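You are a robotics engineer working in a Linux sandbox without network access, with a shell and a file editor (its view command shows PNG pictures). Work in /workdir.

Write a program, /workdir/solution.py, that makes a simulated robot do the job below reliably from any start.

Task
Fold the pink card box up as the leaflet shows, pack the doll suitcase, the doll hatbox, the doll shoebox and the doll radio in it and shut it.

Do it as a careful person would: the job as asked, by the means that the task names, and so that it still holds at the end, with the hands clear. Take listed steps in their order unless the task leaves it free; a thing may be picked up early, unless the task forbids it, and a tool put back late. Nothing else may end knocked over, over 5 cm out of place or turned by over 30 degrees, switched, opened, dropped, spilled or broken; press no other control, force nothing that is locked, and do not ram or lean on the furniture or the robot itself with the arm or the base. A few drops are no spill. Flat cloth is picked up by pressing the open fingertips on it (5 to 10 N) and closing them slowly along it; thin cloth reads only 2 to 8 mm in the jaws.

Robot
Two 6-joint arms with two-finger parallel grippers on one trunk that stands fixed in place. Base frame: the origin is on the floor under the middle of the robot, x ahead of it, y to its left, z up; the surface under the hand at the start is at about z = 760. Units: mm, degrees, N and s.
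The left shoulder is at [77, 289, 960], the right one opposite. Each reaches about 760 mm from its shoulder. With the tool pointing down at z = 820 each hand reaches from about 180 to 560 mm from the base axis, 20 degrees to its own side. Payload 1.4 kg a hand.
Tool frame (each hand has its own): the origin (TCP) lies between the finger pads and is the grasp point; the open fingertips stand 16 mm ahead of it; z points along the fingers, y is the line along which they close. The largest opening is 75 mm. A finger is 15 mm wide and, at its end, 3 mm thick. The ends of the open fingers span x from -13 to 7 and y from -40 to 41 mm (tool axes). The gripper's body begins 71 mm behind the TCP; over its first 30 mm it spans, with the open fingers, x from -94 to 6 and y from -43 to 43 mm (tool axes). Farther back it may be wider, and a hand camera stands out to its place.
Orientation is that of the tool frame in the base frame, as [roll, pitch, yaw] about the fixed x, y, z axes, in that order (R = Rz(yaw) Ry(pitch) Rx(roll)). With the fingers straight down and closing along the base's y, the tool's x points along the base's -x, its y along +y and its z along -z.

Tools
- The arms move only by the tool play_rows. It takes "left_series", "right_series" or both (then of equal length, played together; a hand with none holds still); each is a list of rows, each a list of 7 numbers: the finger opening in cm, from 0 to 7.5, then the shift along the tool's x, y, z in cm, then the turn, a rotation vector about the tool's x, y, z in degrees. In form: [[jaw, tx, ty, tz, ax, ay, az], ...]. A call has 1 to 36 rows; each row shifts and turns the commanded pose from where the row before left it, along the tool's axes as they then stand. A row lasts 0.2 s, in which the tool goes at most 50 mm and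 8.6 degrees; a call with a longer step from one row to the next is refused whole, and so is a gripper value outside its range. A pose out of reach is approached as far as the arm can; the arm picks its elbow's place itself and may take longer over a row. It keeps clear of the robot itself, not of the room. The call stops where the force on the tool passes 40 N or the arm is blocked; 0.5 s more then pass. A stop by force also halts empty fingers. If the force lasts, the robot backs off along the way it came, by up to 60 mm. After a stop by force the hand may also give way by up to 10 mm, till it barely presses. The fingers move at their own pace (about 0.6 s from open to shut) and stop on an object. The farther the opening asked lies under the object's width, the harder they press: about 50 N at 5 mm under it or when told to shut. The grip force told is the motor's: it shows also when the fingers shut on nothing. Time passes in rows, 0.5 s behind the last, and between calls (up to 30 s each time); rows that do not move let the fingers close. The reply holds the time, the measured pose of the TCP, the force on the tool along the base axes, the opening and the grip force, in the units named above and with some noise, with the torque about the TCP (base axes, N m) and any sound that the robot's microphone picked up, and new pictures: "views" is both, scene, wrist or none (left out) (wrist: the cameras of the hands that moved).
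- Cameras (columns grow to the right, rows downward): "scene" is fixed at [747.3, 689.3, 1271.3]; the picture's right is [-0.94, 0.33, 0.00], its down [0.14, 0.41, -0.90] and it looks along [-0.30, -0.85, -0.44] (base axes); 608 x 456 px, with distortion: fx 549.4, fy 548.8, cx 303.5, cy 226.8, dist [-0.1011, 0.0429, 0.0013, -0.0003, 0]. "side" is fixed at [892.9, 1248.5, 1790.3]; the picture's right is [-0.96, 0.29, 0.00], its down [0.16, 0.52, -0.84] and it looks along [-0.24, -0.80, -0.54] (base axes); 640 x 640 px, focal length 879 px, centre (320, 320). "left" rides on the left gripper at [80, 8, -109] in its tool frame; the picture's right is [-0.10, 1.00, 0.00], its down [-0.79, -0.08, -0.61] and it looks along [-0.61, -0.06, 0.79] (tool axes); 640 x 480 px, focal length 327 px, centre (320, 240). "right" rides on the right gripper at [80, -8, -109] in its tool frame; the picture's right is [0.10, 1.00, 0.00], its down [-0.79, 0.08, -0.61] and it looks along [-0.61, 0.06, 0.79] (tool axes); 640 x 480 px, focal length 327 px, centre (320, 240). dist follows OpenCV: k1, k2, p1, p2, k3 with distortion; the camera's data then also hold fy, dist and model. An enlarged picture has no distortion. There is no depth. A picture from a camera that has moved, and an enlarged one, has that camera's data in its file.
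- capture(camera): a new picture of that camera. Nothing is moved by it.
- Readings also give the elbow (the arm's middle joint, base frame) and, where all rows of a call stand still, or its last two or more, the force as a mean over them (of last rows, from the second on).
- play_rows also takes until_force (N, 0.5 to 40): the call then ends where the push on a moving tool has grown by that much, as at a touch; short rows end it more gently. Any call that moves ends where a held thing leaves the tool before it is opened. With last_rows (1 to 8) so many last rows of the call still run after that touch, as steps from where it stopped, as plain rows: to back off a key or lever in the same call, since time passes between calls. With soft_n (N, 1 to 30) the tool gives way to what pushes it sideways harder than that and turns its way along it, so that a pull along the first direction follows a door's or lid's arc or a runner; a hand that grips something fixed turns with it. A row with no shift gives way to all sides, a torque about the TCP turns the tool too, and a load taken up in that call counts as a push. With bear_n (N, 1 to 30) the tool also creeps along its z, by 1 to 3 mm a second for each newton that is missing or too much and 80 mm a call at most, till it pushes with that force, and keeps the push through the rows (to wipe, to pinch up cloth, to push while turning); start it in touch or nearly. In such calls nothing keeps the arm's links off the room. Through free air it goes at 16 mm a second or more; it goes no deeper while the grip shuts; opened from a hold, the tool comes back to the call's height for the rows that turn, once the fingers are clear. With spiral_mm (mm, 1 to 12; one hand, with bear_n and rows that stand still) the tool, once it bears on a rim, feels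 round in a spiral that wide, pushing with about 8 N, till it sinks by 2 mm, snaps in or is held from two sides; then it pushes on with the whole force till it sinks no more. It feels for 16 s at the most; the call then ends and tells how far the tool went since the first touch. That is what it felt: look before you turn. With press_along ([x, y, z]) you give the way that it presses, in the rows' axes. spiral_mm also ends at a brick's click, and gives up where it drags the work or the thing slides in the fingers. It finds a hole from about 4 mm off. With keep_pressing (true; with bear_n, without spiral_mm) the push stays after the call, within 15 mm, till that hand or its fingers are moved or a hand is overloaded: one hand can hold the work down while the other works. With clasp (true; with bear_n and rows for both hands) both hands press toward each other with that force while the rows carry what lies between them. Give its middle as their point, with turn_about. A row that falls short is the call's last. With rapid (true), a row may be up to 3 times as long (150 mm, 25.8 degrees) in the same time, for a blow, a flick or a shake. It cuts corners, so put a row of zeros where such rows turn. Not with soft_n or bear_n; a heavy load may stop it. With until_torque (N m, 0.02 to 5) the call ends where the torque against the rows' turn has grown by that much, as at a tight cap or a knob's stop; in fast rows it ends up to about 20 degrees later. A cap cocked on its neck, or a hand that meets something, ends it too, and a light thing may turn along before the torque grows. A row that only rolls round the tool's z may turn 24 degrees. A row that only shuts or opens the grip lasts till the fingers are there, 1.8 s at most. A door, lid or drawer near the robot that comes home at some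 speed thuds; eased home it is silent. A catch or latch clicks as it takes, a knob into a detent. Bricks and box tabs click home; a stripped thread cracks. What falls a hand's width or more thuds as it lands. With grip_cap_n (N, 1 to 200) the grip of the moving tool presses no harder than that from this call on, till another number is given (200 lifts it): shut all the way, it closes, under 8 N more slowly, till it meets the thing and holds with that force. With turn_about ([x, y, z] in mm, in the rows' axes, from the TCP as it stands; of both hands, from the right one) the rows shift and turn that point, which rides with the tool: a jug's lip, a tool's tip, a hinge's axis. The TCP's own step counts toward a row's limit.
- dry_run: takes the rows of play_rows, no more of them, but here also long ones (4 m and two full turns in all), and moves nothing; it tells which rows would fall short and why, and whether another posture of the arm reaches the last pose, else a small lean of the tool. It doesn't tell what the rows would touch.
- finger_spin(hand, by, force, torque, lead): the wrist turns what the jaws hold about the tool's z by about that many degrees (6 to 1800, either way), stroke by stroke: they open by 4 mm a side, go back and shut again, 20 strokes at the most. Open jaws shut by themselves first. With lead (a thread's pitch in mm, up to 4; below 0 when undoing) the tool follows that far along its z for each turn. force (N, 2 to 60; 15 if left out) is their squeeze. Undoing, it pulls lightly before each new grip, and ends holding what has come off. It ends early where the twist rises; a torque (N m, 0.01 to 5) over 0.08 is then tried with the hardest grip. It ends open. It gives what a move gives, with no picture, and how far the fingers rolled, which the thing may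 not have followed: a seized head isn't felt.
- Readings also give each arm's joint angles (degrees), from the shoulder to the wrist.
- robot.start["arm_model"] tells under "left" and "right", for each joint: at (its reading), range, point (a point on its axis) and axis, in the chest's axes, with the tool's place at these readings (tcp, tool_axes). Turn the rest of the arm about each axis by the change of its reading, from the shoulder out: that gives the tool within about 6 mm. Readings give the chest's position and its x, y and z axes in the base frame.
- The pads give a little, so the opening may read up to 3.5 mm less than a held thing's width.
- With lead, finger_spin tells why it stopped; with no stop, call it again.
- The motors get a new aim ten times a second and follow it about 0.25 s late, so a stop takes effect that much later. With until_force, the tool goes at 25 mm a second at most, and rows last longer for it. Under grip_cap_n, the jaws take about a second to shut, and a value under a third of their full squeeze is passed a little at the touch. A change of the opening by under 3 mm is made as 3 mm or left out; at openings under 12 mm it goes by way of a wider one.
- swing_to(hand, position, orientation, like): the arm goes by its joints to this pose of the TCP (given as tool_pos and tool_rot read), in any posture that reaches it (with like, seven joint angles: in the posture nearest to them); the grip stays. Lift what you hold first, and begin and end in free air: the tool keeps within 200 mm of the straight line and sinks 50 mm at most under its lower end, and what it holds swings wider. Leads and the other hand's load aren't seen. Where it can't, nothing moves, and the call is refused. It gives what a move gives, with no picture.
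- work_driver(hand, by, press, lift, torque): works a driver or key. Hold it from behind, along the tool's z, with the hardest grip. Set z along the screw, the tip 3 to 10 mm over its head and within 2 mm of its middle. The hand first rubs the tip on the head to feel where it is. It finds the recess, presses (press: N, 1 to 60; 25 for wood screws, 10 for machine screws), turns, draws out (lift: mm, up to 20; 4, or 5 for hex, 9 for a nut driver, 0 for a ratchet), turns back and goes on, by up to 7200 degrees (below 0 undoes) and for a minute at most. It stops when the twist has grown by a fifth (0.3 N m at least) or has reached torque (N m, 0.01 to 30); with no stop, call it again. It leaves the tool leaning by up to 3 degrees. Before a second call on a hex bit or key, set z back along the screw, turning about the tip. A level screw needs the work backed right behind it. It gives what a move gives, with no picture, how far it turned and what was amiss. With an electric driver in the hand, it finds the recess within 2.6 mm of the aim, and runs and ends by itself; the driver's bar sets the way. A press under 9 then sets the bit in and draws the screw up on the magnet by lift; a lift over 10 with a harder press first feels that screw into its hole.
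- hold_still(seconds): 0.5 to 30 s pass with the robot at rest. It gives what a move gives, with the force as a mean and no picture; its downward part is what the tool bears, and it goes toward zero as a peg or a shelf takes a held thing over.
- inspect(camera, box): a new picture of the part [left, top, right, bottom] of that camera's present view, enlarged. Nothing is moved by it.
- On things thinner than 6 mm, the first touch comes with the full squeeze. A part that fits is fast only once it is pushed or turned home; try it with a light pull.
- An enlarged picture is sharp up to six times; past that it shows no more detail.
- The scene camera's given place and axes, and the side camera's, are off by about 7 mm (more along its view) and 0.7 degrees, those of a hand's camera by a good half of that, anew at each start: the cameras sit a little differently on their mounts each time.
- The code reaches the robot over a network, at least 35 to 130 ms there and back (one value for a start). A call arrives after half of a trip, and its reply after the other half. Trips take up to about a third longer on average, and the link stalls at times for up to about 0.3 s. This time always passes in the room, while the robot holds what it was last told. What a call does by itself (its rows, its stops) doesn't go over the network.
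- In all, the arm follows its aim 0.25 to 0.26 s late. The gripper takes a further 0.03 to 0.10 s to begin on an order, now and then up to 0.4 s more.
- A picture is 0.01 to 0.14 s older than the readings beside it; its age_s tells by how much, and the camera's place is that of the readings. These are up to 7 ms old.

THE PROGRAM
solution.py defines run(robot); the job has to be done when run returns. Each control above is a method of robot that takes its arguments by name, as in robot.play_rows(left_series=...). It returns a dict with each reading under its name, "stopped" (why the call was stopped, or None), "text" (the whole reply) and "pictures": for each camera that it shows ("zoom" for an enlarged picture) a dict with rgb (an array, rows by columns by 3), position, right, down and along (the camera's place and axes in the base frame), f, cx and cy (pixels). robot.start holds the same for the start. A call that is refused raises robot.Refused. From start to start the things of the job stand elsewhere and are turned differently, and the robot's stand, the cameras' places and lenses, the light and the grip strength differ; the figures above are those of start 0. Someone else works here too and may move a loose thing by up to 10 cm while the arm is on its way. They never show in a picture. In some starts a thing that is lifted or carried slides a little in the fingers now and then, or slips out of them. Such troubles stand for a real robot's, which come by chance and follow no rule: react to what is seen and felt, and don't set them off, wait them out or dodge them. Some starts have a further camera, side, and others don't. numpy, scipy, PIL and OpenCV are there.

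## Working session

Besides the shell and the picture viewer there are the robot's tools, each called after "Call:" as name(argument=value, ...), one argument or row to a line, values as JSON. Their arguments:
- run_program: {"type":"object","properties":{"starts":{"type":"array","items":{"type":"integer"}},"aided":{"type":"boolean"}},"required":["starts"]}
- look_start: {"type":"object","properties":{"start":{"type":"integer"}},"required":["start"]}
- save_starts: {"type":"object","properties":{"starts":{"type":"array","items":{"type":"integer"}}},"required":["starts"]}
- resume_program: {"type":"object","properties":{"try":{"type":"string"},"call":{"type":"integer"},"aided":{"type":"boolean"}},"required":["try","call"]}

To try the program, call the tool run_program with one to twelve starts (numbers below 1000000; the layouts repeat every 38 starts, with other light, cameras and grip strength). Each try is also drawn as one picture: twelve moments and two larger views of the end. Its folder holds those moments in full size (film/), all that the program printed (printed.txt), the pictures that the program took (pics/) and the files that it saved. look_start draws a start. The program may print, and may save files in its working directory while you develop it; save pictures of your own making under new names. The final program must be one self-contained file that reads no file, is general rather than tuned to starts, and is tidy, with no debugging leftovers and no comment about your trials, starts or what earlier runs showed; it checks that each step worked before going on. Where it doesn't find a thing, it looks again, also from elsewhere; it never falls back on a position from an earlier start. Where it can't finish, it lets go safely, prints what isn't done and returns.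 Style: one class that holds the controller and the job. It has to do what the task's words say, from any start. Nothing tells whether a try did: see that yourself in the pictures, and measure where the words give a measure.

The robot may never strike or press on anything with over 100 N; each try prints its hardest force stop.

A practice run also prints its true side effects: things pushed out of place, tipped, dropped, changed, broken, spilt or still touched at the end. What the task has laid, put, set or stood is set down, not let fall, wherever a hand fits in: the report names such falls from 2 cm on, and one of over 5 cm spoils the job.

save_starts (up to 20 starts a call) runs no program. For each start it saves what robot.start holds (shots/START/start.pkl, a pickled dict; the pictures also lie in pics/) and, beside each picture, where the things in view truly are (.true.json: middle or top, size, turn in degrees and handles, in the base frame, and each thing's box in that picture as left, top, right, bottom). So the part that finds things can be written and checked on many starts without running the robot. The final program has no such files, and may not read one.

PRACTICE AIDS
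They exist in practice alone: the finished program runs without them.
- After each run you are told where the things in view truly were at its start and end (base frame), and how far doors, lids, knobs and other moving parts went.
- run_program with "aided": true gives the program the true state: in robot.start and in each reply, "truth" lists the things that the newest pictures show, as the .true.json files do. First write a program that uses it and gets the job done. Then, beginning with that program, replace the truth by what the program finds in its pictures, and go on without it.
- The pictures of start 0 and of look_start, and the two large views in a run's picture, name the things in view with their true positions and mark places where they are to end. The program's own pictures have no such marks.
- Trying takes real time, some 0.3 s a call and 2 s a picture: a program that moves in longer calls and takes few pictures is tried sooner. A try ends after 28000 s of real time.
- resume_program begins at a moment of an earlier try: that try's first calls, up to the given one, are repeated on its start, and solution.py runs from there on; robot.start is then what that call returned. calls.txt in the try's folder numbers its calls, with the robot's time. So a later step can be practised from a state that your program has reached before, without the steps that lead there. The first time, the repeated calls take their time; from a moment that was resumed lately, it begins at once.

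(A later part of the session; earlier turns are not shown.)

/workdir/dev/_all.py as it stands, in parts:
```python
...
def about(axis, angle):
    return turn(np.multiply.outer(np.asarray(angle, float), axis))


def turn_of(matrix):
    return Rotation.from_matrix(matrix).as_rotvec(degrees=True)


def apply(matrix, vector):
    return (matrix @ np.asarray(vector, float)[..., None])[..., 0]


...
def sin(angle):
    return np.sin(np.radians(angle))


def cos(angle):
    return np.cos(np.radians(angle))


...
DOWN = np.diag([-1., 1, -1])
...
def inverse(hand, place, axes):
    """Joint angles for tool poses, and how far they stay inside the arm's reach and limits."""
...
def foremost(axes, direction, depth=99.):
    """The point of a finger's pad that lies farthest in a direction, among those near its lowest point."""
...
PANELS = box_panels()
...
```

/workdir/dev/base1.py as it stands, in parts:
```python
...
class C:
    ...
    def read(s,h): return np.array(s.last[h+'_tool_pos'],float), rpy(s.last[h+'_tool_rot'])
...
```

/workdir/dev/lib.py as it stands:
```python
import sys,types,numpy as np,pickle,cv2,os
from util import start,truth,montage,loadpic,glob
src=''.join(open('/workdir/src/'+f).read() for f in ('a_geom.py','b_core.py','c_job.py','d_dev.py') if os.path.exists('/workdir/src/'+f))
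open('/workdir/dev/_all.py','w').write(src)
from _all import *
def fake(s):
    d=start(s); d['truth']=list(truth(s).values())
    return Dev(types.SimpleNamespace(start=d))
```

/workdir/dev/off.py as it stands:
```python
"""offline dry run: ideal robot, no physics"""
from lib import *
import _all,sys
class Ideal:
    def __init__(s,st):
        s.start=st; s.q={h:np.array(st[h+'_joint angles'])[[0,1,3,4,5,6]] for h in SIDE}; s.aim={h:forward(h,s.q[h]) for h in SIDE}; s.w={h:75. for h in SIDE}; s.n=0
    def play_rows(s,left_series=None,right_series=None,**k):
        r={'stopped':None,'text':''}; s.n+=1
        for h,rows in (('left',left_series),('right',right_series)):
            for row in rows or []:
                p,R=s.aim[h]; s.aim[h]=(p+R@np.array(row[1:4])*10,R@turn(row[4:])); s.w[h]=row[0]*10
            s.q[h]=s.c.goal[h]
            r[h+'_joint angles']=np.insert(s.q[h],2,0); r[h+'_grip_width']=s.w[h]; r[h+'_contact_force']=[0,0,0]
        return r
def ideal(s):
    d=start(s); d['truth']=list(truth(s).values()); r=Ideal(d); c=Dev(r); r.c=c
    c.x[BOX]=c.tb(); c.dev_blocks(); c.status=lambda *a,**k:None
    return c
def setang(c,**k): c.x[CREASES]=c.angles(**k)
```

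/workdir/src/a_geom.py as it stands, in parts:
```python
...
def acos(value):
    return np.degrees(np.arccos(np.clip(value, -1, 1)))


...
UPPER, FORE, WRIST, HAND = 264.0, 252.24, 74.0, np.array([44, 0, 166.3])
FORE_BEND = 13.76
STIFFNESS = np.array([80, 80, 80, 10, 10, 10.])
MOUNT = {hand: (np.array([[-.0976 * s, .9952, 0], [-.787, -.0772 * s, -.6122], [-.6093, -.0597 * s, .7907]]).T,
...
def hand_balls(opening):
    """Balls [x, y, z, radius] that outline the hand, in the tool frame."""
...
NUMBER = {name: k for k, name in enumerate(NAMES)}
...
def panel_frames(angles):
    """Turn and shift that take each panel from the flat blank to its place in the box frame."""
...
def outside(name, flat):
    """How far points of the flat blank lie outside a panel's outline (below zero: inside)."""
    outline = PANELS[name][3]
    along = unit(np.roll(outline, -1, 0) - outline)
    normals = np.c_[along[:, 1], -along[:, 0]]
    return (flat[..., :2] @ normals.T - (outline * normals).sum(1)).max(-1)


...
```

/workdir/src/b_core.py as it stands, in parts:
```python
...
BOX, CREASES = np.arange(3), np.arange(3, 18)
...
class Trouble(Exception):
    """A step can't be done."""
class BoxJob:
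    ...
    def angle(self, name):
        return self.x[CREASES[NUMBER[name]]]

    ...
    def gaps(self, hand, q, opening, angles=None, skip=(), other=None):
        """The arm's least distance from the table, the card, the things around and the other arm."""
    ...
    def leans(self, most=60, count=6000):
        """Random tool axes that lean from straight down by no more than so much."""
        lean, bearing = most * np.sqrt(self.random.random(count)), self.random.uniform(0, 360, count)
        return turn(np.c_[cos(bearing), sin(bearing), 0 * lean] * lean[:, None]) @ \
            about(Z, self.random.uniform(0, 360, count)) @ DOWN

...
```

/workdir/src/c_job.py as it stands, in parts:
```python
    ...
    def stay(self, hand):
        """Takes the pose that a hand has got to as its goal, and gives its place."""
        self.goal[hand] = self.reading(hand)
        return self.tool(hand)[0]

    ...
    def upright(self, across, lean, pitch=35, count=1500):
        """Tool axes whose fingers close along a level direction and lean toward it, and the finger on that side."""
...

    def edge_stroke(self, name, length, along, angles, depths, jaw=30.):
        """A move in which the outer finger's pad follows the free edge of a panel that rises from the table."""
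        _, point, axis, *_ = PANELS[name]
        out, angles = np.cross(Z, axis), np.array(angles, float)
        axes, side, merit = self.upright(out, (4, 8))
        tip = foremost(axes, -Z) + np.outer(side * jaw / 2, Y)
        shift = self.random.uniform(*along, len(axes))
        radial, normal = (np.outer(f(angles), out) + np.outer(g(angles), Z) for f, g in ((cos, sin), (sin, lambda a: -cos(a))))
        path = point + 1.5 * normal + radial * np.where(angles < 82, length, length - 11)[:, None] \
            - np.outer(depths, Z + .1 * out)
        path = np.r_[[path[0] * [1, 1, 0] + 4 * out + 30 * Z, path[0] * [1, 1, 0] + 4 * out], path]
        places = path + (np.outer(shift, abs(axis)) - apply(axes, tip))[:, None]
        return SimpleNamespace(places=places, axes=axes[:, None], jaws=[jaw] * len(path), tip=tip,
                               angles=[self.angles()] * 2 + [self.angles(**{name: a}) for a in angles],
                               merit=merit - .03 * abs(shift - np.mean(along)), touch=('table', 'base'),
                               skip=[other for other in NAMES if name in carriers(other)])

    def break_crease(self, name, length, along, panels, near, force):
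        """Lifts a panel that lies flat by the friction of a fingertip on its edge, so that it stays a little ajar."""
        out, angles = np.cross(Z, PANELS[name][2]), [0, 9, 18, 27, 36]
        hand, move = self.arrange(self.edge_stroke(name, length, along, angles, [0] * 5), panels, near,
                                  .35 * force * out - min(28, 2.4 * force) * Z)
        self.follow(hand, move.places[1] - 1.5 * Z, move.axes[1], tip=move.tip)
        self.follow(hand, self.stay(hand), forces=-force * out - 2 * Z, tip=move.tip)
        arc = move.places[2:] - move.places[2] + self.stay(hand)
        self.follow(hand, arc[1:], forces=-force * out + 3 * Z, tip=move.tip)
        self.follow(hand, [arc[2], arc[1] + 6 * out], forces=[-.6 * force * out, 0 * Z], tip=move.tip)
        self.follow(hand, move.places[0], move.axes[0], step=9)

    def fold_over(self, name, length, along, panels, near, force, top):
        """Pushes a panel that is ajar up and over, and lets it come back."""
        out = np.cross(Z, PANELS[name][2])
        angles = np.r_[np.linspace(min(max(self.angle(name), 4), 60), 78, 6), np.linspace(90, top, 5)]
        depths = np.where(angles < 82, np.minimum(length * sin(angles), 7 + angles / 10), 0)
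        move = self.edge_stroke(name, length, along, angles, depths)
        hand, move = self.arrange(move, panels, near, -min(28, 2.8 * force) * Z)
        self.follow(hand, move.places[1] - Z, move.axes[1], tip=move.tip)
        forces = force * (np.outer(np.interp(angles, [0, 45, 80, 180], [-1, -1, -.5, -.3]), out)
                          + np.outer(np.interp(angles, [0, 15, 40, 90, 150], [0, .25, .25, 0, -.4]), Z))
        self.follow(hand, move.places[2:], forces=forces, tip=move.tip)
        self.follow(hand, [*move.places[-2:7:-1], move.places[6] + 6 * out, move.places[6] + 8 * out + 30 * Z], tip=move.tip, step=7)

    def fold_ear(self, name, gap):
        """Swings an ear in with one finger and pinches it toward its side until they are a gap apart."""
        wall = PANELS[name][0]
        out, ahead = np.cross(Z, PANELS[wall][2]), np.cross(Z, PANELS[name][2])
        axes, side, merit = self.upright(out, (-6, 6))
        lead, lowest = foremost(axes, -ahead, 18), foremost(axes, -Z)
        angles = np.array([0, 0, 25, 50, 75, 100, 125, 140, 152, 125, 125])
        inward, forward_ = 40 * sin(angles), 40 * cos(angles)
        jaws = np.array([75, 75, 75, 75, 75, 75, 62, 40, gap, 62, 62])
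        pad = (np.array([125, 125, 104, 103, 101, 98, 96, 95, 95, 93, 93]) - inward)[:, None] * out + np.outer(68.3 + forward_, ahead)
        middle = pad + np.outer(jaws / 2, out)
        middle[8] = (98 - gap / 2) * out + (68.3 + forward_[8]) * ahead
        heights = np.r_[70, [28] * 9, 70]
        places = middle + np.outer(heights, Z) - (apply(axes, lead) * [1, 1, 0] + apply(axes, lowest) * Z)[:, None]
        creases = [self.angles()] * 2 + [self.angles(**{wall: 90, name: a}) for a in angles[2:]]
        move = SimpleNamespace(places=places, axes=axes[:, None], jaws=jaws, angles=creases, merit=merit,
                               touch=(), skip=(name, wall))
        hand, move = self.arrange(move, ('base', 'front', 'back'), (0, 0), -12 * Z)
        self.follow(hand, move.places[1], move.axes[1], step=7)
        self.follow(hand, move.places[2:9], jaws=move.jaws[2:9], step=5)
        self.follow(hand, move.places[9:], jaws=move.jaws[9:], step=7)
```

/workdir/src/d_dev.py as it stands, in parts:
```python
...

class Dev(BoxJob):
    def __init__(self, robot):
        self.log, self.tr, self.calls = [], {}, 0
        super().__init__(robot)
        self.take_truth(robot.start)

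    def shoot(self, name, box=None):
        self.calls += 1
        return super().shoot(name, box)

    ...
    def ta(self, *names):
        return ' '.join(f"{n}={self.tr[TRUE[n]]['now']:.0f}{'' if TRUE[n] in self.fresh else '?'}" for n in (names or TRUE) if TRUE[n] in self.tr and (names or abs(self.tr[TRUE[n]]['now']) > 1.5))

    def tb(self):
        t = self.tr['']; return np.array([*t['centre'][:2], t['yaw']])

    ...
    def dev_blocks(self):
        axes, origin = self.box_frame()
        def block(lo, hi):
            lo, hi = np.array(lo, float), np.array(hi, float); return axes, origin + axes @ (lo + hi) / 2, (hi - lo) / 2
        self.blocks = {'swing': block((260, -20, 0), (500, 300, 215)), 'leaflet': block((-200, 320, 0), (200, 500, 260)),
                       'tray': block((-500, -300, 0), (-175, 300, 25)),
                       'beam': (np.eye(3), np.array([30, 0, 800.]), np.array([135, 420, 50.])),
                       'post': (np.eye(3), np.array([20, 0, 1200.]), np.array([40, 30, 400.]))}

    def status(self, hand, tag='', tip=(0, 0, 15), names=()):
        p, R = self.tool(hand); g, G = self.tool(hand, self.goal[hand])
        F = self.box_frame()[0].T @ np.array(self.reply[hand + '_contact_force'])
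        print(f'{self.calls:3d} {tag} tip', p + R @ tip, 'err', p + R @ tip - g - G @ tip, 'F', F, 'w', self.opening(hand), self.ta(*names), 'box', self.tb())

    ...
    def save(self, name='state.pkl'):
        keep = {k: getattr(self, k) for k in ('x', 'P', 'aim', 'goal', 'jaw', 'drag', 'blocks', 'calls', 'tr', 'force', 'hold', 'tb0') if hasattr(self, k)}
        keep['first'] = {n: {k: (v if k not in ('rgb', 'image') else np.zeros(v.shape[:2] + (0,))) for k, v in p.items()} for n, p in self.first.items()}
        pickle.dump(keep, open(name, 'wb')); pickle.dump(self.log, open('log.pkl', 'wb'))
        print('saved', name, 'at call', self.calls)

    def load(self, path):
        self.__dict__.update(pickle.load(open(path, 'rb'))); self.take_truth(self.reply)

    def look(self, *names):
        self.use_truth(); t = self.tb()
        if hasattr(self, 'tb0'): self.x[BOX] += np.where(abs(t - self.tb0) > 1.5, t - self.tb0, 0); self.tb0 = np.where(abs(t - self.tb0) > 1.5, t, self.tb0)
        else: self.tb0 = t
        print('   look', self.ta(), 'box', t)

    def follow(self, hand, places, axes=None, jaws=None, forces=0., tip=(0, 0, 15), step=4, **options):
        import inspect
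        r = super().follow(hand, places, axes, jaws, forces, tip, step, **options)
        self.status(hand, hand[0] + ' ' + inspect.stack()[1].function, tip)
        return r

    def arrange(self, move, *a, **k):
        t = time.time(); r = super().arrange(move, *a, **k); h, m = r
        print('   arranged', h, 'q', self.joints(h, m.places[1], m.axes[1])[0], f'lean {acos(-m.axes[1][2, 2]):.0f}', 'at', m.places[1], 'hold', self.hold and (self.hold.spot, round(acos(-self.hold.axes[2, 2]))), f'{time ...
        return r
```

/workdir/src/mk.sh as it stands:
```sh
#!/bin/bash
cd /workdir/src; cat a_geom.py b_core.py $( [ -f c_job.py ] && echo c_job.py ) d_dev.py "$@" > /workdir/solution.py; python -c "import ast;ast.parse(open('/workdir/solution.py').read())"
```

```bash
cd /workdir; head -48 runs/022_start25/printed.txt | cut -c1-170 | sed 's/ box \[.*//'
```

```text
   look 
 32 l pin tip [-61.7 -37.8   1.4] err [-2.1 -4.  -0.6] F [-0.6 -0.2  3.5] w 0.0 
 33 l pin tip [-61.3 -43.1  -4.7] err [-1.6 -9.4 -6.7] F [-2.9 -0.7 26.9] w 0.0 
   arranged right q [  5.6  24.  127.5  27.4  84.8  40.2] lean 5 at [135.    4.2  16.7] hold (array([-59.6, -33.7,   3. ]), 6) 23s
 35 r break_crease tip [150.5  -2.6   0.8] err [ 1.9 -0.3  2.3] F [ 1.2 -0.   3.6] w 30.2 
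 36 r break_crease tip [140.3  -0.9   1.4] err [-10.2   1.7   0.6] F [11.4 -3.1 -0.7] w 31.1 
 37 r break_crease tip [100.5  -1.1  49.3] err [-31.5  -0.1  19.3] F [ 5.7 -1.6  3.8] w 30.6 sideR=82
 38 r break_crease tip [130.5   7.   13.7] err [-15.4   8.    4.8] F [-2.   0.3  1.4] w 30.1 sideR=17
 39 r break_crease tip [134.1   4.7  32.3] err [0.4 0.6 0.5] F [ 0.3  0.6 -0.4] w 30.2 sideR=31
   look sideR=31
 40 l unpin tip [-61.2 -34.9  33.6] err [-1.5 -1.1 -3.4] F [-1.  -0.2 -1.3] w 0.0 sideR=31
 42 l pin tip [-61.  -62.7   1.2] err [-1.3 -3.  -0.8] F [-0.8 -1.2  4.3] w 0.0 sideR=31
 43 l pin tip [-61.5 -64.7  -2.1] err [-1.8 -5.  -4.1] F [-0.4 -1.9 20.5] w 0.0 sideR=31
   arranged right q [  4.5  24.4 126.9  25.3  83.4  39.3] lean 8 at [128.5  15.3  17.4] hold (array([-59.6, -59.7,   3. ]), 14) 27s
 45 r fold_over tip [141.9   7.7   3.3] err [ 0.5 -1.4  4.3] F [ 1.2 -0.7  4.2] w 30.2 sideR=16
 46 r fold_over tip [70.2 12.4 26.7] err [2.9 3.3 2.2] F [ 4.9 -0.1  3.9] w 30.6 sideR=135
 47 r fold_over tip [124.7  10.4  62.5] err [2.7 1.3 0.6] F [-0.6 -0.9 -0.4] w 30.2 sideR=69
   look sideR=69
 48 l unpin tip [-61.4 -60.8  34.5] err [-1.7 -1.1 -2.5] F [ 0.2 -0.5 -0.3] w 0.0 sideR=69
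 51 r pin tip [-4.4 11.3  3.2] err [3.8 0.8 1.2] F [0.1 0.7 2.8] w 0.0 sideR=69
 52 r pin tip [-3.4 12.2  0.5] err [ 4.8  1.7 -1.5] F [ 5.5 -0.9 27. ] w 0.0 sideR=69
   arranged left q [34.  64.4 51.  51.1 80.8  1.1] lean 15 at [-135.5    0.4   18.1] hold (array([-8.2, 10.5,  3. ]), 16) 32s
 54 l break_crease tip [-148.    -1.7   -0.1] err [0.6 0.7 1.4] F [ 0.3 -0.6  0.8] w 30.1 sideR=69
 55 l break_crease tip [-139.4   -2.2   -0.4] err [ 8.7 -0.5 -0.3] F [-10.6   5.3   2.9] w 31.0 sideR=69
 56 l break_crease tip [-46.9  -4.5  44.9] err [84.2 -2.4 16.7] F [-0.8  3.7 -0.2] w 30.1 sideR=69 sideL=12
 57 l break_crease tip [-138.8   -2.7    8.5] err [ 6.2 -0.5  1.4] F [ 1.9 -3.1  1.5] w 29.9 sideR=69 sideL=9
 58 l break_crease tip [-133.1    1.9   27.5] err [ 0.8 -1.9 -6.1] F [ 0.   0.3 -2.2] w 30.1 sideR=69 sideL=10
   look sideR=69 sideL=10
 59 r unpin tip [-5.2 10.3 36.2] err [ 2.9 -0.2 -0.8] F [ 0.1 -0.4 -1.6] w 0.0 sideR=69 sideL=10
 61 r pin tip [43.9 -4.5  2.9] err [ 4.  -1.4  0.9] F [-0.4 -1.2  4.2] w 0.0 sideR=69 sideL=10
 62 r pin tip [46.1 -4.5  0.9] err [ 6.3 -1.4 -1.1] F [ 0.4 -1.2 21.5] w 0.0 sideR=69 sideL=10
   arranged left q [33.5 63.6 52.6 50.3 79.1  1.1] lean 15 at [-134.8   -1.9   18.5] hold (array([39.8, -3.1,  3. ]), 21) 20s
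 64 l fold_over tip [-146.8   -4.7    4.2] err [ 0.6 -0.   5.2] F [ 0.3 -2.9  1.4] w 30.1 sideR=69 sideL=4
 65 l fold_over tip [-48.8 -11.   15.4] err [18.5 -6.4 -9.1] F [0.6 1.3 1.1] w 30.1 sideR=69 sideL=10
 66 l fold_over tip [-126.3   -5.1   58. ] err [-1.  -0.5 -2.8] F [ 0.9 -1.2  0.2] w 30.1 sideR=69 sideL=10
   look sideR=69 sideL=10
saved sides.pkl at call 66
 67 r unpin tip [42.1 -3.5 36.8] err [ 2.3 -0.3 -0.2] F [ 1.6 -0.1 -1.1] w 0.0 sideR=69 sideL=10
 69 l pin tip [-75.9 -60.6   1.5] err [-0.8  0.  -0.5] F [ 0.3 -0.5  3.6] w 0.0 sideR=69 sideL=10
 70 l pin tip [-76.9 -60.6   0. ] err [-1.7  0.  -2. ] F [ 0.  -2.7 10.5] w 0.0 sideR=69 sideL=10
   arranged right q [ 33.6   4.5 144.1  36.5  95.4  68. ] lean 8 at [ 162.6 -129.5   44. ] hold (array([-75.2, -60.6,   3. ]), 9) 19s
   !! 72 ["right hand out of reach, approached as far as the arm can: row 5 (row 5: the arm would meet the robot's body; short by 6.0 mm and 0.0 degrees)"]
 72 r fold_ear tip [ 166.2 -128.    48.7] err [ 0. -0.  0.] F [-0.1 -0.8  0.9] w 75.1 sideR=69 sideL=10
 73 r fold_ear tip [139.7 -89.1  36.7] err [ 50.1 -36.2   7.6] F [ 7.3 -6.   7.4] w 19.3 sideR=49 sideL=10 earR=2
 74 r fold_ear tip [ 95.3 -67.8  69.5] err [ 2.5 -2.6 -1.6] F [-0.2 -0.3 -1.2] w 61.7 sideR=69 sideL=10 earR=22
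   look sideR=69 sideL=10 earR=22
 75 l unpin tip [-73.7 -63.6  33.2] err [-2.6 -2.  -3.8] F [ 1.1  2.6 -1.1] w 0.0 sideR=69 sideL=10 earR=22
 77 r pin tip [41.  21.5  2.3] err [ 4.9 -3.4  0.3] F [ 2.1 -2.1  6.4] w 0.0 sideR=69 sideL=10 earR=22
```

View /workdir/runs/022_start25/film.png

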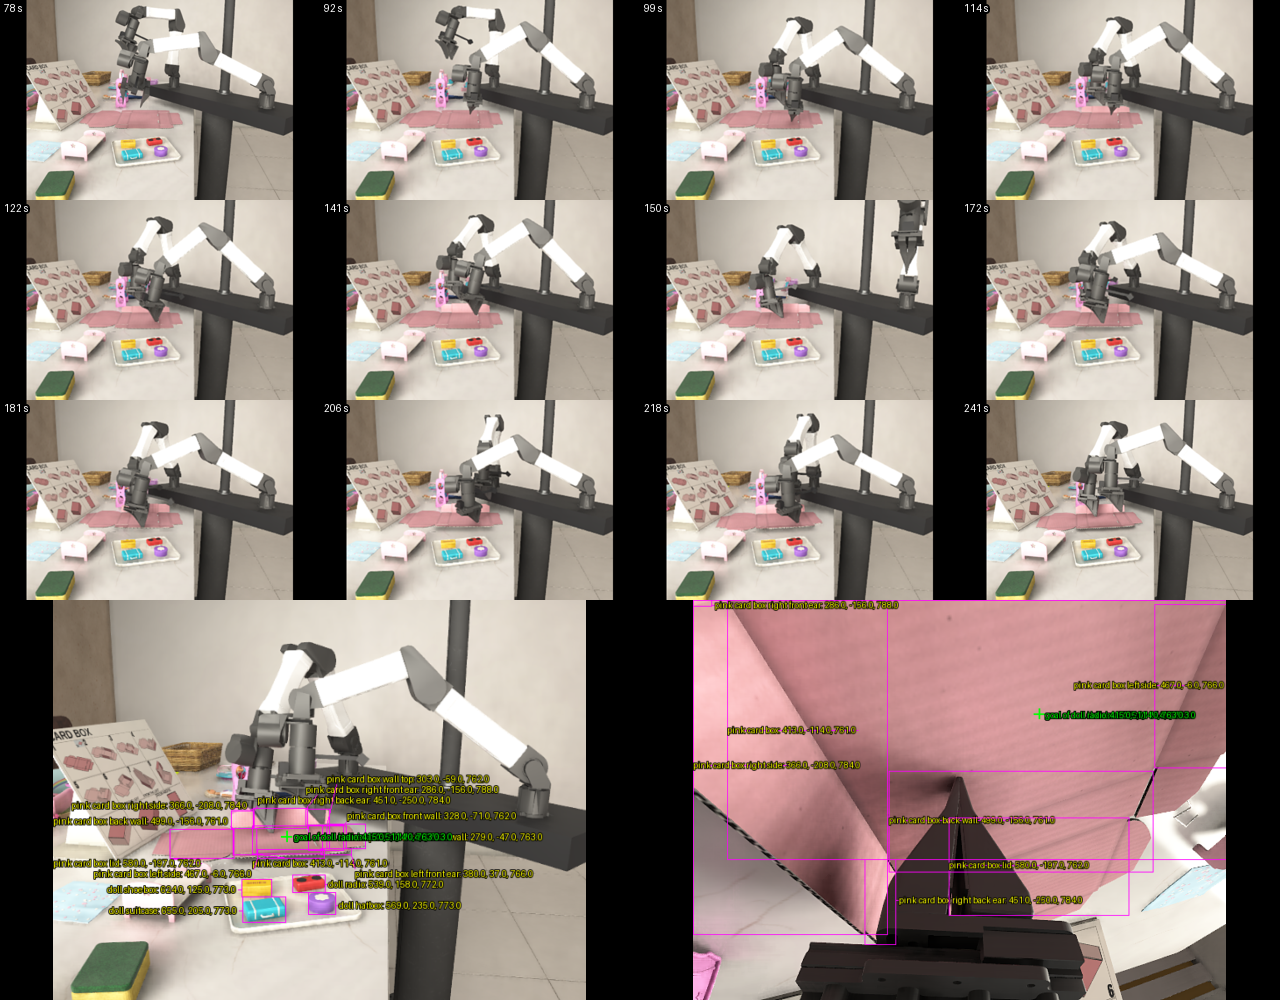

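```bash
cd /workdir/src; cat > e6.py <<'E'


def run(robot):
    import re
    c = Dev(robot); c.x[BOX] = 0; c.blocks = {'beam': (np.eye(3), np.array([30, 0, 825.]), np.array([135, 420, 25.]))}
    h = 'right'; out = []
    def row(a, b): return [7.5, *map(float, a[1].T @ (b[0] - a[0]) / 10), *map(float, turn_of(a[1].T @ b[1]))]
    for y, z, yaw, jaw in [(-100, 780, 0, 75), (-100, 780, 90, 75), (-100, 780, -60, 75), (-100, 820, 0, 75), (-100, 820, 90, 75), (-100, 780, 140, 75), (-180, 780, 30, 75), (-180, 790, 100, 75), (-180, 790, -30, 75), (-300, 780, 0, 75), (-300, 780, 90, 75), (-300, 780, -90, 75), (-30, 780, 60, 75), (-30, 780, 150, 75), (-100, 880, 90, 75)]:
        R = about(Z, yaw) @ DOWN
        P = [c.aim[h], (np.array([330., y, 900]), R), (np.array([330., y, z]), R), (np.array([110., y, z]), R)]
        t = time.time(); r = robot.dry_run(right_series=[row(a, b) for a, b in zip(P[:-1], P[1:])])
        m = re.search(r'row 3: ([^;]*); short by ([\d.]+)', r['text'])
        if not m or 'row 2' in r['text'] or 'row 1' in r['text']: print(y, z, yaw, r['text'][:200]); continue
        p = P[-1][0] + float(m[2]) * X; q, room = inverse(h, p, R)
        print(y, z, yaw, m[1], 'x', p[0], 'gap', c.gaps(h, q, jaw)['beam'].round(1), 'q', q, f'{time.time() - t:.1f}s')
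    print(r)
E
./mk.sh e6.py
```

```text
(no output)
```

Call:
run_program(
  starts=[25],
)

```text
start 25: the program ran to its end; ended at 2 s after 15 calls; force stops 0; side effects: none; picture: runs/023_start25/film.png
truly, at the start (base frame, mm): pink card box middle [397.0, -119.0, 761.0], turned -125.0 degrees; doll suitcase middle [655.0, 205.0, 773.0], turned 163.0 degrees; pink card box inside top [399.0, -120.0, 763.0], turned -125.0 degrees; doll hatbox middle [569.0, 235.0, 773.0], turned 159.0 degrees; doll shoebox middle [624.0, 125.0, 773.0], turned 152.0 degrees; doll radio middle [539.0, 158.0, 772.0], turned 165.0 degrees; pink card box inner wall middle [275.0, -32.0, 761.0], turned to 0.0 degrees (shut 90.0, open 0.0); pink card box wall top middle [297.0, -48.0, 761.0], turned to -0.0 degrees (shut 90.0, open 0.0); pink card box front wall middle [319.0, -64.0, 761.0], turned to -0.0 degrees (shut 90.0, open 0.0); pink card box right front ear middle [248.0, -161.0, 761.0], turned to -0.0 degrees (shut 90.0, open 0.0); pink card box right side middle [328.0, -217.0, 761.0], turned to 0.0 degrees (shut 90.0, open 0.0); pink card box left front ear middle [387.0, 36.0, 761.0], turned to -0.0 degrees (shut 90.0, open 0.0); pink card box left side middle [467.0, -20.0, 761.0], turned to 0.0 degrees (shut 90.0, open 0.0); pink card box back wall middle [476.0, -174.0, 761.0], turned to -0.0 degrees (shut 90.0, open 0.0); pink card box right back ear middle [406.0, -272.0, 761.0], turned to 0.0 degrees (shut 90.0, open 0.0); small white tray middle [597.0, 180.0, 765.0], turned 159.0 degrees
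truly, at the end (base frame, mm): pink card box middle [397.0, -119.0, 761.0], turned -125.0 degrees; doll suitcase middle [655.0, 205.0, 773.0], turned 163.0 degrees; pink card box inside top [399.0, -120.0, 763.0], turned -125.0 degrees; doll hatbox middle [569.0, 235.0, 773.0], turned 159.0 degrees; doll shoebox middle [624.0, 125.0, 773.0], turned 152.0 degrees; doll radio middle [539.0, 158.0, 772.0], turned 165.0 degrees; pink card box inner wall middle [275.0, -32.0, 761.0], turned to 0.0 degrees (shut 90.0, open 0.0); pink card box wall top middle [297.0, -48.0, 761.0], turned to -0.0 degrees (shut 90.0, open 0.0); pink card box front wall middle [319.0, -64.0, 761.0], turned to -0.0 degrees (shut 90.0, open 0.0); pink card box right front ear middle [248.0, -161.0, 761.0], turned to -0.0 degrees (shut 90.0, open 0.0); pink card box right side middle [328.0, -217.0, 761.0], turned to 0.0 degrees (shut 90.0, open 0.0); pink card box left front ear middle [387.0, 36.0, 761.0], turned to -0.0 degrees (shut 90.0, open 0.0); pink card box left side middle [467.0, -20.0, 761.0], turned to 0.0 degrees (shut 90.0, open 0.0); pink card box back wall middle [476.0, -174.0, 761.0], turned to -0.0 degrees (shut 90.0, open 0.0); pink card box right back ear middle [406.0, -272.0, 761.0], turned to 0.0 degrees (shut 90.0, open 0.0); small white tray middle [597.0, 180.0, 765.0], turned 159.0 degrees
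truly, parts that move: pink card box inner wall turns from 90 (shut) to 0 (open) degrees: 0 at the start, 0 to 0 on the way, 0 at the end; pink card box wall top turns from 90 (shut) to 0 (open) degrees: -0 at the start, -0 to -0 on the way, -0 at the end; pink card box front wall turns from 90 (shut) to 0 (open) degrees: -0 at the start, -0 to -0 on the way, -0 at the end; pink card box right front ear turns from 90 (shut) to 0 (open) degrees: -0 at the start, -0 to -0 on the way, -0 at the end; pink card box right side turns from 90 (shut) to 0 (open) degrees: 0 at the start, 0 to 0 on the way, 0 at the end; pink card box left front ear turns from 90 (shut) to 0 (open) degrees: -0 at the start, -0 to -0 on the way, -0 at the end; pink card box left side turns from 90 (shut) to 0 (open) degrees: 0 at the start, 0 to 0 on the way, 0 at the end; pink card box back wall turns from 90 (shut) to 0 (open) degrees: -0 at the start, -0 to -0 on the way, -0 at the end
-100 780 0 the arm would meet the robot's body x 172.0 gap -3.1 q [ 52.   15.8 138.1  26.1  90.   52. ] 0.2s
-100 780 90 the arm would meet the robot's body x 228.0 gap -0.2 q [ 55.5  22.9 127.4  29.7  90.  -34.5] 0.2s
-100 780 -60 the arm would meet the robot's body x 222.0 gap 13.0 q [ 41.3  14.4 140.2  25.5  90.  101.3] 0.2s
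-100 820 0 the arm would meet the robot's body x 172.0 gap -2.0 q [ 52.    8.6 134.8  36.6  90.   52. ] 0.2s
-100 820 90 the arm would meet the robot's body x 219.0 gap 2.0 q [ 56.9  15.7 125.7  38.6  90.  -33.1] 0.2s
-100 780 140 the arm would meet the robot's body x 276.0 gap 9.9 q [ 51.4  22.2 128.4  29.4  90.  -88.6] 0.2s
-180 780 30 the arm would meet the robot's body x 202.0 gap -1.0 q [ 38.3  11.7 143.9  24.4  90.    8.3] 0.2s
-180 790 100 the arm would meet the robot's body x 241.0 gap 1.6 q [ 43.3  11.1 141.1  27.8  90.  -56.7] 0.2s
-180 790 -30 the arm would meet the robot's body x 200.0 gap 8.1 q [ 28.8   4.5 149.1  26.4  90.   58.8] 0.2s
-300 780 0 the arm would meet the robot's body x 202.0 gap 12.0 q [  0.    3.6 153.8  22.6  90.    0. ] 0.2s
-300 780 90 the arm would meet the robot's body x 228.0 gap -0.2 q [ 14.7   1.1 156.6  22.4  90.  -75.3] 0.2s
-300 780 -90 the arm would meet the robot's body x 228.0 gap -0.2 q [-14.7   1.1 156.6  22.4  90.   75.3] 0.2s
-30 780 60 the arm would meet the robot's body x 221.0 gap -0.7 q [ 59.3  33.1 110.3  36.6  90.   -0.7] 0.2s
-30 780 150 the arm would meet the robot's body x 277.0 gap 7.1 q [ 58.5  30.4 114.9  34.7  90.  -91.5] 0.2s
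-100 880 90 every row is in reach
{'stopped': None, 'text': 'every row is in reach', 'every row is in reach': '', 'pictures': {}}
```

```bash
cd /workdir/src; python - <<'E'
s=open('c_job.py').read()
s=s.replace('''    def edge_stroke(self, name, length, along, angles, depths, jaw=30.):''','''    def edge_stroke(self, name, length, along, angles, depths, jaws):''')
s=s.replace('''        tip = foremost(axes, -Z) + np.outer(side * jaw / 2, Y)
''','''        jaws = np.r_[jaws[0], jaws[0], jaws]
        tips = foremost(axes, -Z)[:, None] + np.multiply.outer(np.outer(side, jaws / 2), Y)
''').replace('''        places = path + (np.outer(shift, abs(axis)) - apply(axes, tip))[:, None]
        return SimpleNamespace(places=places, axes=axes[:, None], jaws=[jaw] * len(path), tip=tip,''','''        places = path + np.outer(shift, abs(axis))[:, None] - apply(axes[:, None], tips)
        return SimpleNamespace(places=places, axes=axes[:, None], jaws=jaws, tip=tips[:, 0],''')
a=s.index("        out, angles = np.cross(Z, PANELS[name][2]), [0, 9, 18"); b=s.index("    def fold_over")
s=s[:a]+'''        out, angles = np.cross(Z, PANELS[name][2]), np.array([0, 8, 16, 24, 32])
        hand, move = self.arrange(self.edge_stroke(name, length, along, angles, [0] * 5, [30] * 5), panels, near,
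                                  .35 * force * out - min(28, 2.4 * force) * Z)
        self.follow(hand, move.places[1] - 1.5 * Z, move.axes[1], tip=move.tip)
        self.follow(hand, self.stay(hand), forces=-force * out - 2 * Z, tip=move.tip)
        arc = move.places[3:] - move.places[2] + self.stay(hand)
        forces = force * (np.outer(-cos(angles[1:] - 15), out) - np.outer(sin(angles[1:] - 15), Z))
        self.follow(hand, [*arc, arc[-1], arc[-1] + 10 * out + 15 * Z], forces=[*forces, 0 * Z, 0 * Z], tip=move.tip)

'''+s[b:]
s=s.replace("move = self.edge_stroke(name, length, along, angles, depths)","move = self.edge_stroke(name, length, along, angles, depths, np.interp(angles, [45, 90], [60, 30]))")
s=s.replace("self.follow(hand, move.places[1] - Z, move.axes[1], tip=move.tip)\n        forces = force * (np.outer(np.interp","self.follow(hand, move.places[1] - Z, move.axes[1], tip=move.tip)\n        forces = force * (np.outer(np.interp")
s=s.replace("[0, .25, .25, 0, -.4]","[0, .25, .25, 0, -.9]").replace("self.follow(hand, move.places[2:], forces=forces, tip=move.tip)","self.follow(hand, move.places[2:], jaws=move.jaws[2:], forces=forces, tip=move.tip)")
s=s.replace("[*move.places[-2:7:-1], move.places[6] + 6 * out, move.places[6] + 8 * out + 30 * Z]","[*move.places[-2:7:-1], move.places[8] + 18 * out, move.places[8] + 18 * out + 30 * Z]")
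s+='''
    def roll_front(self):
        """Stands the front wall up, rolls its top and the inner wall over the ears and pinches the tabs home."""
        axes, side, merit = self.upright(-Y, (-3, 1), 30)
        start = min(self.angle('front'), 50)
        keys = []
        for a in np.linspace(start, 85, 6):
            edge = np.array([-71.5 - 101.4 * cos(a), 1.5 + 101.4 * sin(a)])
            keys.append((edge[0] - 6, max(edge[1] - 12, 2), 0, 10 * cos(a), a, 0, 0, 5 - a / 30, 2 * cos(a)))
        for a in (15, 40, 65, 90):
            keys.append((-73.5 + 42 * sin(a), 51 + 42 * cos(a), 55 * a / 90, 0, 90, a, 0, 5 * cos(a), -5 * sin(a)))
        for a, behind in ((20, -84), (40, -78), (60, -74), (75, -73), (90, -73)):
            y = -64.6 + 33 * cos(a) + 1.5 * sin(a)
            keys.append((y, 49.5 - 33 * sin(a) + 1.5 * cos(a), y - behind, 0, 90, 90, a, 0, -6 * cos(a)))
        y, z, *rest = keys[0]
        keys = np.array([(y - 6, z + 35, *rest), (y - 6, z, *rest)] + keys + [(-55, 18, 28, 0, 90, 90, 90, 0, 0), (-55, 75, 28, 0, 90, 90, 90, 0, 0)])
        axes = about(X, keys[:, 3]) @ axes[:, None]
        tips = foremost(axes[:, -1], -Z)[:, None] - np.multiply.outer(np.outer(side, keys[:, 2] / 2), Y)
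        shift = self.random.uniform(-20, 20, len(axes))
        places = np.c_[0 * keys[:, 0], keys[:, :2]] + np.outer(shift, X)[:, None] - apply(axes, tips)
        move = SimpleNamespace(places=places, axes=axes, jaws=keys[:, 2], merit=merit - .05 * abs(shift), touch=('table',),
                               angles=[self.angles(front=a, top=b, inner=c) for a, b, c in keys[:, 4:7]],
                               skip=('front', 'top', 'inner'))
        hand, move = self.arrange(move, ('base', 'back'), (0, 20), -20 * Z)
        forces = np.c_[0 * keys[:, 0], keys[:, 7:]]
        self.follow(hand, move.places[1], move.axes[1], step=7)
        for a, b in ((2, 6), (6, 8), (8, 10), (10, 12), (12, 14), (14, 16), (16, 17), (17, 19)):
            self.follow(hand, move.places[a:b], move.axes[a:b], move.jaws[a:b], forces[a:b], step=5)
'''
open('c_job.py','w').write(s)
s=open('d_dev.py').read()
s=s.replace("np.array([30, 0, 800.]), np.array([135, 420, 50.])","np.array([30, 0, 805.]), np.array([151, 435, 60.])")
s=s.replace("        self.status(hand, hand[0] + ' ' + inspect.stack()[1].function, tip)\n        return r","        who = inspect.stack()[1].function\n        if who not in ('pin', 'unpin'): self.status(hand, hand[0] + ' ' + who, tip)\n        if not r: self.save('fail.pkl'); raise Trouble('stopped')\n        return r")
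s=s.replace("self.ta(*names), 'box', self.tb())","self.ta(*names), self.moved(), f\"t={self.reply['t']:.0f}/{time.time() - T0:.0f}\")")
s=s.replace("class Dev(BoxJob):","T0 = time.time()\n\n\nclass Dev(BoxJob):\n    def moved(self):\n        t = self.tb(); old = getattr(self, 'tb1', t * 0); self.tb1 = t\n        return f'box {t}' if abs(t - old).max() > 1.5 else ''\n")
s=s.replace("print('   look', self.ta(), 'box', t)","pass")
open('d_dev.py','w').write(s)
E
cat > e5.py <<'E'


def run(robot):
    c = Dev(robot); c.load('/workdir/runs/022_start25/sides.pkl'); c.dev_blocks(); c.look()
    try:
        c.fold_over('sideL', 48.1, (-40, 40), ('base',), (-40, 0), 8, 144); c.look(); assert c.angle('sideL') > 60
        c.save('sides.pkl')
        for name in ('earR', 'earL'):
            c.fold_ear(name, 20); c.look(); c.save(name + '.pkl'); assert c.angle(name) > 60
        c.break_crease('front', 101.4, (-25, 25), ('base',), (0, -20), 7); c.look(); c.save('front.pkl'); assert c.angle('front') > 3
        c.roll_front(); c.look(); c.save('rolled.pkl')
    except (Trouble, AssertionError) as e: print('END', repr(e))
    c.shoot('left'); c.shoot('right')
E
./mk.sh e5.py; cd ../dev;  cat > t32.py <<'E'
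from off import *
c=ideal(25); setang(c,sideR=70)
c.fold_over('sideL', 48.1, (-40, 40), ('base',), (-40, 0), 8, 144); setang(c,sideL=72)
for name in ('earR', 'earL'):
    c.fold_ear(name, 20); setang(c,**{name:85})
c.break_crease('front', 101.4, (-25, 25), ('base',), (0, -20), 7); setang(c,front=10); c.roll_front()
print(c.robot.n)
E
time python t32.py
```

```text
   arranged left q [35.9 57.3 65.4 38.7 83.6  3.1] lean 20 at [-120.5   -1.7   20.3] hold (array([62.8, 30.9,  3. ]), 14) 3sTraceback (most recent call last):
  File "/workdir/dev/t32.py", line 5, in <module>
    c.fold_ear(name, 20); setang(c,**{name:85})
    ~~~~~~~~~~^^^^^^^^^^
  File "/workdir/dev/_all.py", line 904, in fold_ear
    hand, move = self.arrange(move, ('base', 'front', 'back'), (0, 0), -12 * Z)
                 ~~~~~~~~~~~~^^^^^^^^^^^^^^^^^^^^^^^^^^^^^^^^^^^^^^^^^^^^^^^^^^
  File "/workdir/dev/_all.py", line 1045, in arrange
    t = time.time(); r = super().arrange(move, *a, **k); h, m = r
                         ~~~~~~~~~~~~~~~^^^^^^^^^^^^^^^
  File "/workdir/dev/_all.py", line 794, in arrange
    raise Trouble('no pose of the arms reaches the place')
_all.Trouble: no pose of the arms reaches the place

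real	0m3.210s
user	0m3.049s
sys	0m0.340s
```

```bash
cd /workdir/src; python - <<'E'
s=open('c_job.py').read()
a=s.index("    def fold_ear("); b=s.index("    def roll_front")
s=s[:a]+'''    def poke(self, name, spot, states, axes, away=Z, touch=()):
        """A move in which the shut fingers come in from one way, push on a panel's outer face through these
        states of the creases, and leave again."""
        balls = hand_balls(0)
        fingers = balls[(balls[:, 3] == 0) & (balls[:, 2] > -30) & (abs(balls[:, 1]) > 1), :3] - TIP
        places, depths = [], []
        for angles in states:
            turns, shift = (part[NUMBER[name]] for part in panel_frames(angles))
            flat = fingers @ np.swapaxes(axes, 1, 2) @ turns + [*spot, 0]
            depths.append(np.where(outside(name, flat) < 0, flat[..., 2], 0).max(1) + 7 * (not places))
            places.append(turns @ [*spot, 0] + shift - np.outer(depths[-1], turns[:, 2]) - axes @ TIP)
        places = np.stack([places[0] + 40 * away, *places, places[-1] + 45 * away], 1)
        return SimpleNamespace(places=places, axes=axes[:, None], jaws=[0] * (len(states) + 2), touch=touch,
                               angles=[states[0], *states, states[-1]], skip=(name,),
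                               merit=-.06 * acos(-axes[:, 2, 2]) - .2 * np.max(depths[1:], 0))

    def fold_ear(self, name, top):
        """Swings an ear in, and on toward its side, so that it springs back to about square."""
        wall, start = PANELS[name][0], self.angle(name)
        swings = [*np.linspace(start + 15, top, 7), top - 25]
        states = [self.angles()] + [self.angles(**{name: a, wall: min(90, self.angle(wall) + 13 * cos(a))}) for a in swings]
        spot = np.sign(PANELS[name][3][0]) * [124, 110]
        hand, move = self.arrange(self.poke(name, spot, states, self.leans(45, 2500), touch=(wall,)),
                                  ('base', 'front', 'back'), (0, 0), -10 * Z)
        self.follow(hand, move.places[1:-2], move.axes[1], step=6)
        self.follow(hand, move.places[-2:], step=9)

'''+s[b:]
open('c_job.py','w').write(s)
s=open('a_geom.py').read()
s=s.replace("FORE_BEND = 13.76\n","FORE_BEND, TIP = 13.76, np.array([.75, 0, 15.5])\n")
open('a_geom.py','w').write(s)
E
sed -i 's/fold_ear(name, 20)/fold_ear(name, 152)/' e5.py ../dev/t32.py; ./mk.sh e5.py; cd ../dev; time python t32.py
```

```text
   arranged left q [35.9 57.3 65.4 38.7 83.6  3.1] lean 20 at [-120.5   -1.7   20.3] hold (array([62.8, 30.9,  3. ]), 14) 3s
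   arranged right q [ 21.8   5.7 148.2  25.5  82.8  95.9] lean 7 at [ 126.3 -107.9   35.8] hold (array([-72. , -55.3,   3. ]), 10) 1s
   arranged left q [ 36.   28.7 114.1  16.6  95.2  50.2] lean 21 at [-124.5 -115.    35.8] hold (array([26.9, 12.6,  3. ]), 9) 3s
   arranged left q [ 44.8  31.2 117.7  24.3  81.6  99.9] lean 11 at [ -20.9 -163.4   17.4] hold (array([26.9, 12.6,  3. ]), 9) 2s
   arranged left q [ 52.3  22.1 129.2   9.9  66.5 -71.4] lean 30 at [ -17.4 -186.4   23.6] hold (array([37.7, 82.8,  3. ]), 5) 1s
43
real	0m10.330s
user	0m9.857s
sys	0m0.631s
```

Call:
resume_program(
  try="022_start25",
  call=66,
  aided=true,
)

```text
start 25: the program ran to its end; ended at 283 s after 27 calls; force stops 0; side effects: gift is still touched; picture: runs/024_start25/film.png
truly, at the start (base frame, mm): pink card box middle [397.0, -119.0, 761.0], turned -125.0 degrees; doll suitcase middle [655.0, 205.0, 773.0], turned 163.0 degrees; pink card box inside top [399.0, -120.0, 763.0], turned -125.0 degrees; doll hatbox middle [569.0, 235.0, 773.0], turned 159.0 degrees; doll shoebox middle [624.0, 125.0, 773.0], turned 152.0 degrees; doll radio middle [539.0, 158.0, 772.0], turned 165.0 degrees; pink card box inner wall middle [275.0, -32.0, 761.0], turned to 0.0 degrees (shut 90.0, open 0.0); pink card box wall top middle [297.0, -48.0, 761.0], turned to -0.0 degrees (shut 90.0, open 0.0); pink card box front wall middle [319.0, -64.0, 761.0], turned to -0.0 degrees (shut 90.0, open 0.0); pink card box right front ear middle [248.0, -161.0, 761.0], turned to -0.0 degrees (shut 90.0, open 0.0); pink card box right side middle [328.0, -217.0, 761.0], turned to 0.0 degrees (shut 90.0, open 0.0); pink card box left front ear middle [387.0, 36.0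, 761.0], turned to -0.0 degrees (shut 90.0, open 0.0); pink card box left side middle [467.0, -20.0, 761.0], turned to 0.0 degrees (shut 90.0, open 0.0); pink card box back wall middle [476.0, -174.0, 761.0], turned to -0.0 degrees (shut 90.0, open 0.0); pink card box right back ear middle [406.0, -272.0, 761.0], turned to 0.0 degrees (shut 90.0, open 0.0); small white tray middle [597.0, 180.0, 765.0], turned 159.0 degrees
truly, at the end (base frame, mm): pink card box middle [398.0, -118.0, 761.0], turned -125.0 degrees; doll suitcase middle [655.0, 205.0, 773.0], turned 163.0 degrees; pink card box inside top [399.0, -119.0, 763.0], turned -125.0 degrees; doll hatbox middle [569.0, 235.0, 773.0], turned 159.0 degrees; doll shoebox middle [624.0, 125.0, 773.0], turned 152.0 degrees; doll radio middle [539.0, 158.0, 772.0], turned 165.0 degrees; pink card box back wall middle [476.0, -173.0, 761.0], turned to 0.0 degrees (shut 90.0, open 0.0); pink card box inner wall middle [275.0, -32.0, 762.0], turned to -0.4 degrees (shut 90.0, open 0.0); pink card box wall top middle [297.0, -48.0, 762.0], turned to -0.3 degrees (shut 90.0, open 0.0); pink card box right side middle [337.0, -204.0, 784.0], turned to 69.4 degrees (shut 90.0, open 0.0); pink card box left front ear middle [383.0, -10.0, 795.0], turned to 77.2 degrees (shut 90.0, open 0.0); pink card box front wall middle [319.0, -63.0, 762.0], turned to 0.4 degrees (shut 90.0, open 0.0); pink card box left side middle [459.0, -31.0, 784.0], turned to 66.2 degrees (shut 90.0, open 0.0); pink card box right front ear middle [294.0, -140.0, 794.0], turned to 81.3 degrees (shut 90.0, open 0.0); pink card box right back ear middle [415.0, -259.0, 784.0], turned to -1.2 degrees (shut 90.0, open 0.0); pink card box left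 back ear middle [537.0, -86.0, 783.0], turned to -0.8 degrees (shut 90.0, open 0.0)
truly, parts that move: pink card box inner wall turns from 90 (shut) to 0 (open) degrees: 0 at the start, -0.4 to 0 on the way, -0.4 at the end; pink card box wall top turns from 90 (shut) to 0 (open) degrees: -0 at the start, -0.3 to -0 on the way, -0.3 at the end; pink card box front wall turns from 90 (shut) to 0 (open) degrees: -0 at the start, -0 to 0.4 on the way, 0.4 at the end; pink card box right front ear turns from 90 (shut) to 0 (open) degrees: -0 at the start, -1.5 to 159.4 on the way, 81.3 at the end; pink card box right side turns from 90 (shut) to 0 (open) degrees: 0 at the start, 0 to 135.2 on the way, 69.4 at the end; pink card box left front ear turns from 90 (shut) to 0 (open) degrees: -0 at the start, -5.6 to 149.7 on the way, 77.2 at the end; pink card box left side turns from 90 (shut) to 0 (open) degrees: 0 at the start, 0 to 137.7 on the way, 66.2 at the end; pink card box back wall turns from 90 (shut) to 0 (open) degrees: -0 at the start, -0 to -0 on the way, 0 at the end
   arranged left q [35.5 57.2 65.1 38.9 80.6  3.4] lean 20 at [-119.6   -1.7   20.3] hold (array([39.8, -3.1,  3. ]), 21) 11s
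 68 l fold_over tip [-147.6   -3.3   -1. ] err [-0.3 -0.3  0. ] F [-0.2 -2.5  1.4] w 59.9 sideR=69 sideL=10 box [ 398. -118. -125.] t=199/211
 69 l fold_over tip [-82.9  -2.7  23.7] err [-0.6  0.3  1. ] F [-2.8 -0.4  6.8] w 30.8 sideR=69 sideL=138 earL=-6 rearL=-6  t=206/227
 70 l fold_over tip [-130.4   -4.4   61.8] err [ 0.4 -1.5 -5. ] F [ 0.6 -1.3 -1.9] w 30.4 sideR=69 sideL=72  t=210/236
saved sides.pkl at call 70
   arranged right q [ 20.2   7.7 147.1  26.8  81.3  93.8] lean 7 at [ 129.9 -107.4   34.2] hold (array([-26.7,  -5.4,   3. ]), 24) 26s
 77 r fold_ear tip [ 85.4 -46.6  46.9] err [ -0.8 -10.1   5.6] F [-0.1 -2.9  3.2] w 0.0 sideR=83 sideL=72 earR=159  t=232/279
 78 r fold_ear tip [ 71.8 -57.9  93.6] err [ 0.3 -1.   1.5] F [ 0.1 -1.4 -1. ] w 0.0 sideR=69 sideL=72 earR=81  t=234/285
saved earR.pkl at call 78
   arranged left q [ 31.2  29.9 112.8  24.4  86.1  92. ] lean 13 at [-124.4 -113.2   36.6] hold (array([ 6.5, 10.4,  3. ]), 11) 35s
 85 l fold_ear tip [-85.2 -45.   38.2] err [ 1.7 -9.  -1.4] F [ 0.7 -4.   0.9] w 0.0 sideR=69 sideL=70 earR=81 earL=150  t=264/334
 86 l fold_ear tip [-74.7 -50.9  86.2] err [ 0.2 -0.7 -2.4] F [ 0.1 -1.  -0.6] w 0.0 sideR=69 sideL=66 earR=81 earL=77  t=266/339
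saved earL.pkl at call 86
   arranged left q [ 46.6  30.8 115.2  29.3  88.  102.1] lean 4 at [ -31.2 -163.1   16.6] hold (array([ 6.5, 10.4,  3. ]), 11) 14s
 89 l break_crease tip [ -24.  -178.1   -0.4] err [ 0.8 -1.2  1.1] F [0.4 0.4 2.3] w 30.1 sideR=69 sideL=66 earR=81 earL=77  t=276/356
 90 l break_crease tip [ -24.5 -170.1    0.8] err [-0.6  8.   1.2] F [-1.4 -7.2  0.2] w 30.6 sideR=69 sideL=66 earR=81 earL=77  t=277/358
 91 l break_crease tip [ -24.3 -166.3   67.7] err [ 0.2 -0.9 -2.1] F [-0.4  2.4 -0.9] w 30.1 sideR=69 sideL=66 earR=81 earL=77  t=282/368
saved front.pkl at call 91
END AssertionError()
```

```bash
cd /workdir/src; python - <<'E'
s=open('c_job.py').read()
s=s.replace("def break_crease(self, name, length, along, panels, near, force):","def break_crease(self, name, length, along, panels, near, force, top=32):").replace("np.array([0, 8, 16, 24, 32])","np.linspace(0, top, 5)")
open('c_job.py','w').write(s)
s=open('d_dev.py').read()
s=s.replace('''        import inspect
''','''        import inspect
        places = np.reshape(places, (-1, 3))
        if getattr(self, 'split', False) and len(places) > 1 and inspect.stack()[1].function in self.split:
            n = len(places)
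            for i in range(n):
                r = BoxJob.follow(self, hand, places[i], None if axes is None else np.broadcast_to(axes, (n, 3, 3))[i], None if jaws is None else np.broadcast_to(jaws, n)[i], np.broadcast_to(forces, (n, 3))[i], tip, step, **options)
                self.status(hand, f'  key {i}', tip)
            return r
''')
open('d_dev.py','w').write(s)
E
cat > e5.py <<'E'


def run(robot):
    c = Dev(robot); c.load('/workdir/runs/024_start25/front.pkl'); c.dev_blocks(); c.look(); c.split = ('break_crease',)
    try:
        c.break_crease('front', 101.4, (-25, 25), ('base',), (0, -20), 8, 52); c.look(); c.save('front.pkl'); assert c.angle('front') > 3
        c.roll_front(); c.look(); c.save('rolled.pkl')
    except (Trouble, AssertionError) as e: print('END', repr(e))
    c.shoot('left'); c.shoot('right')
E
./mk.sh e5.py
```

```text
(no output)
```

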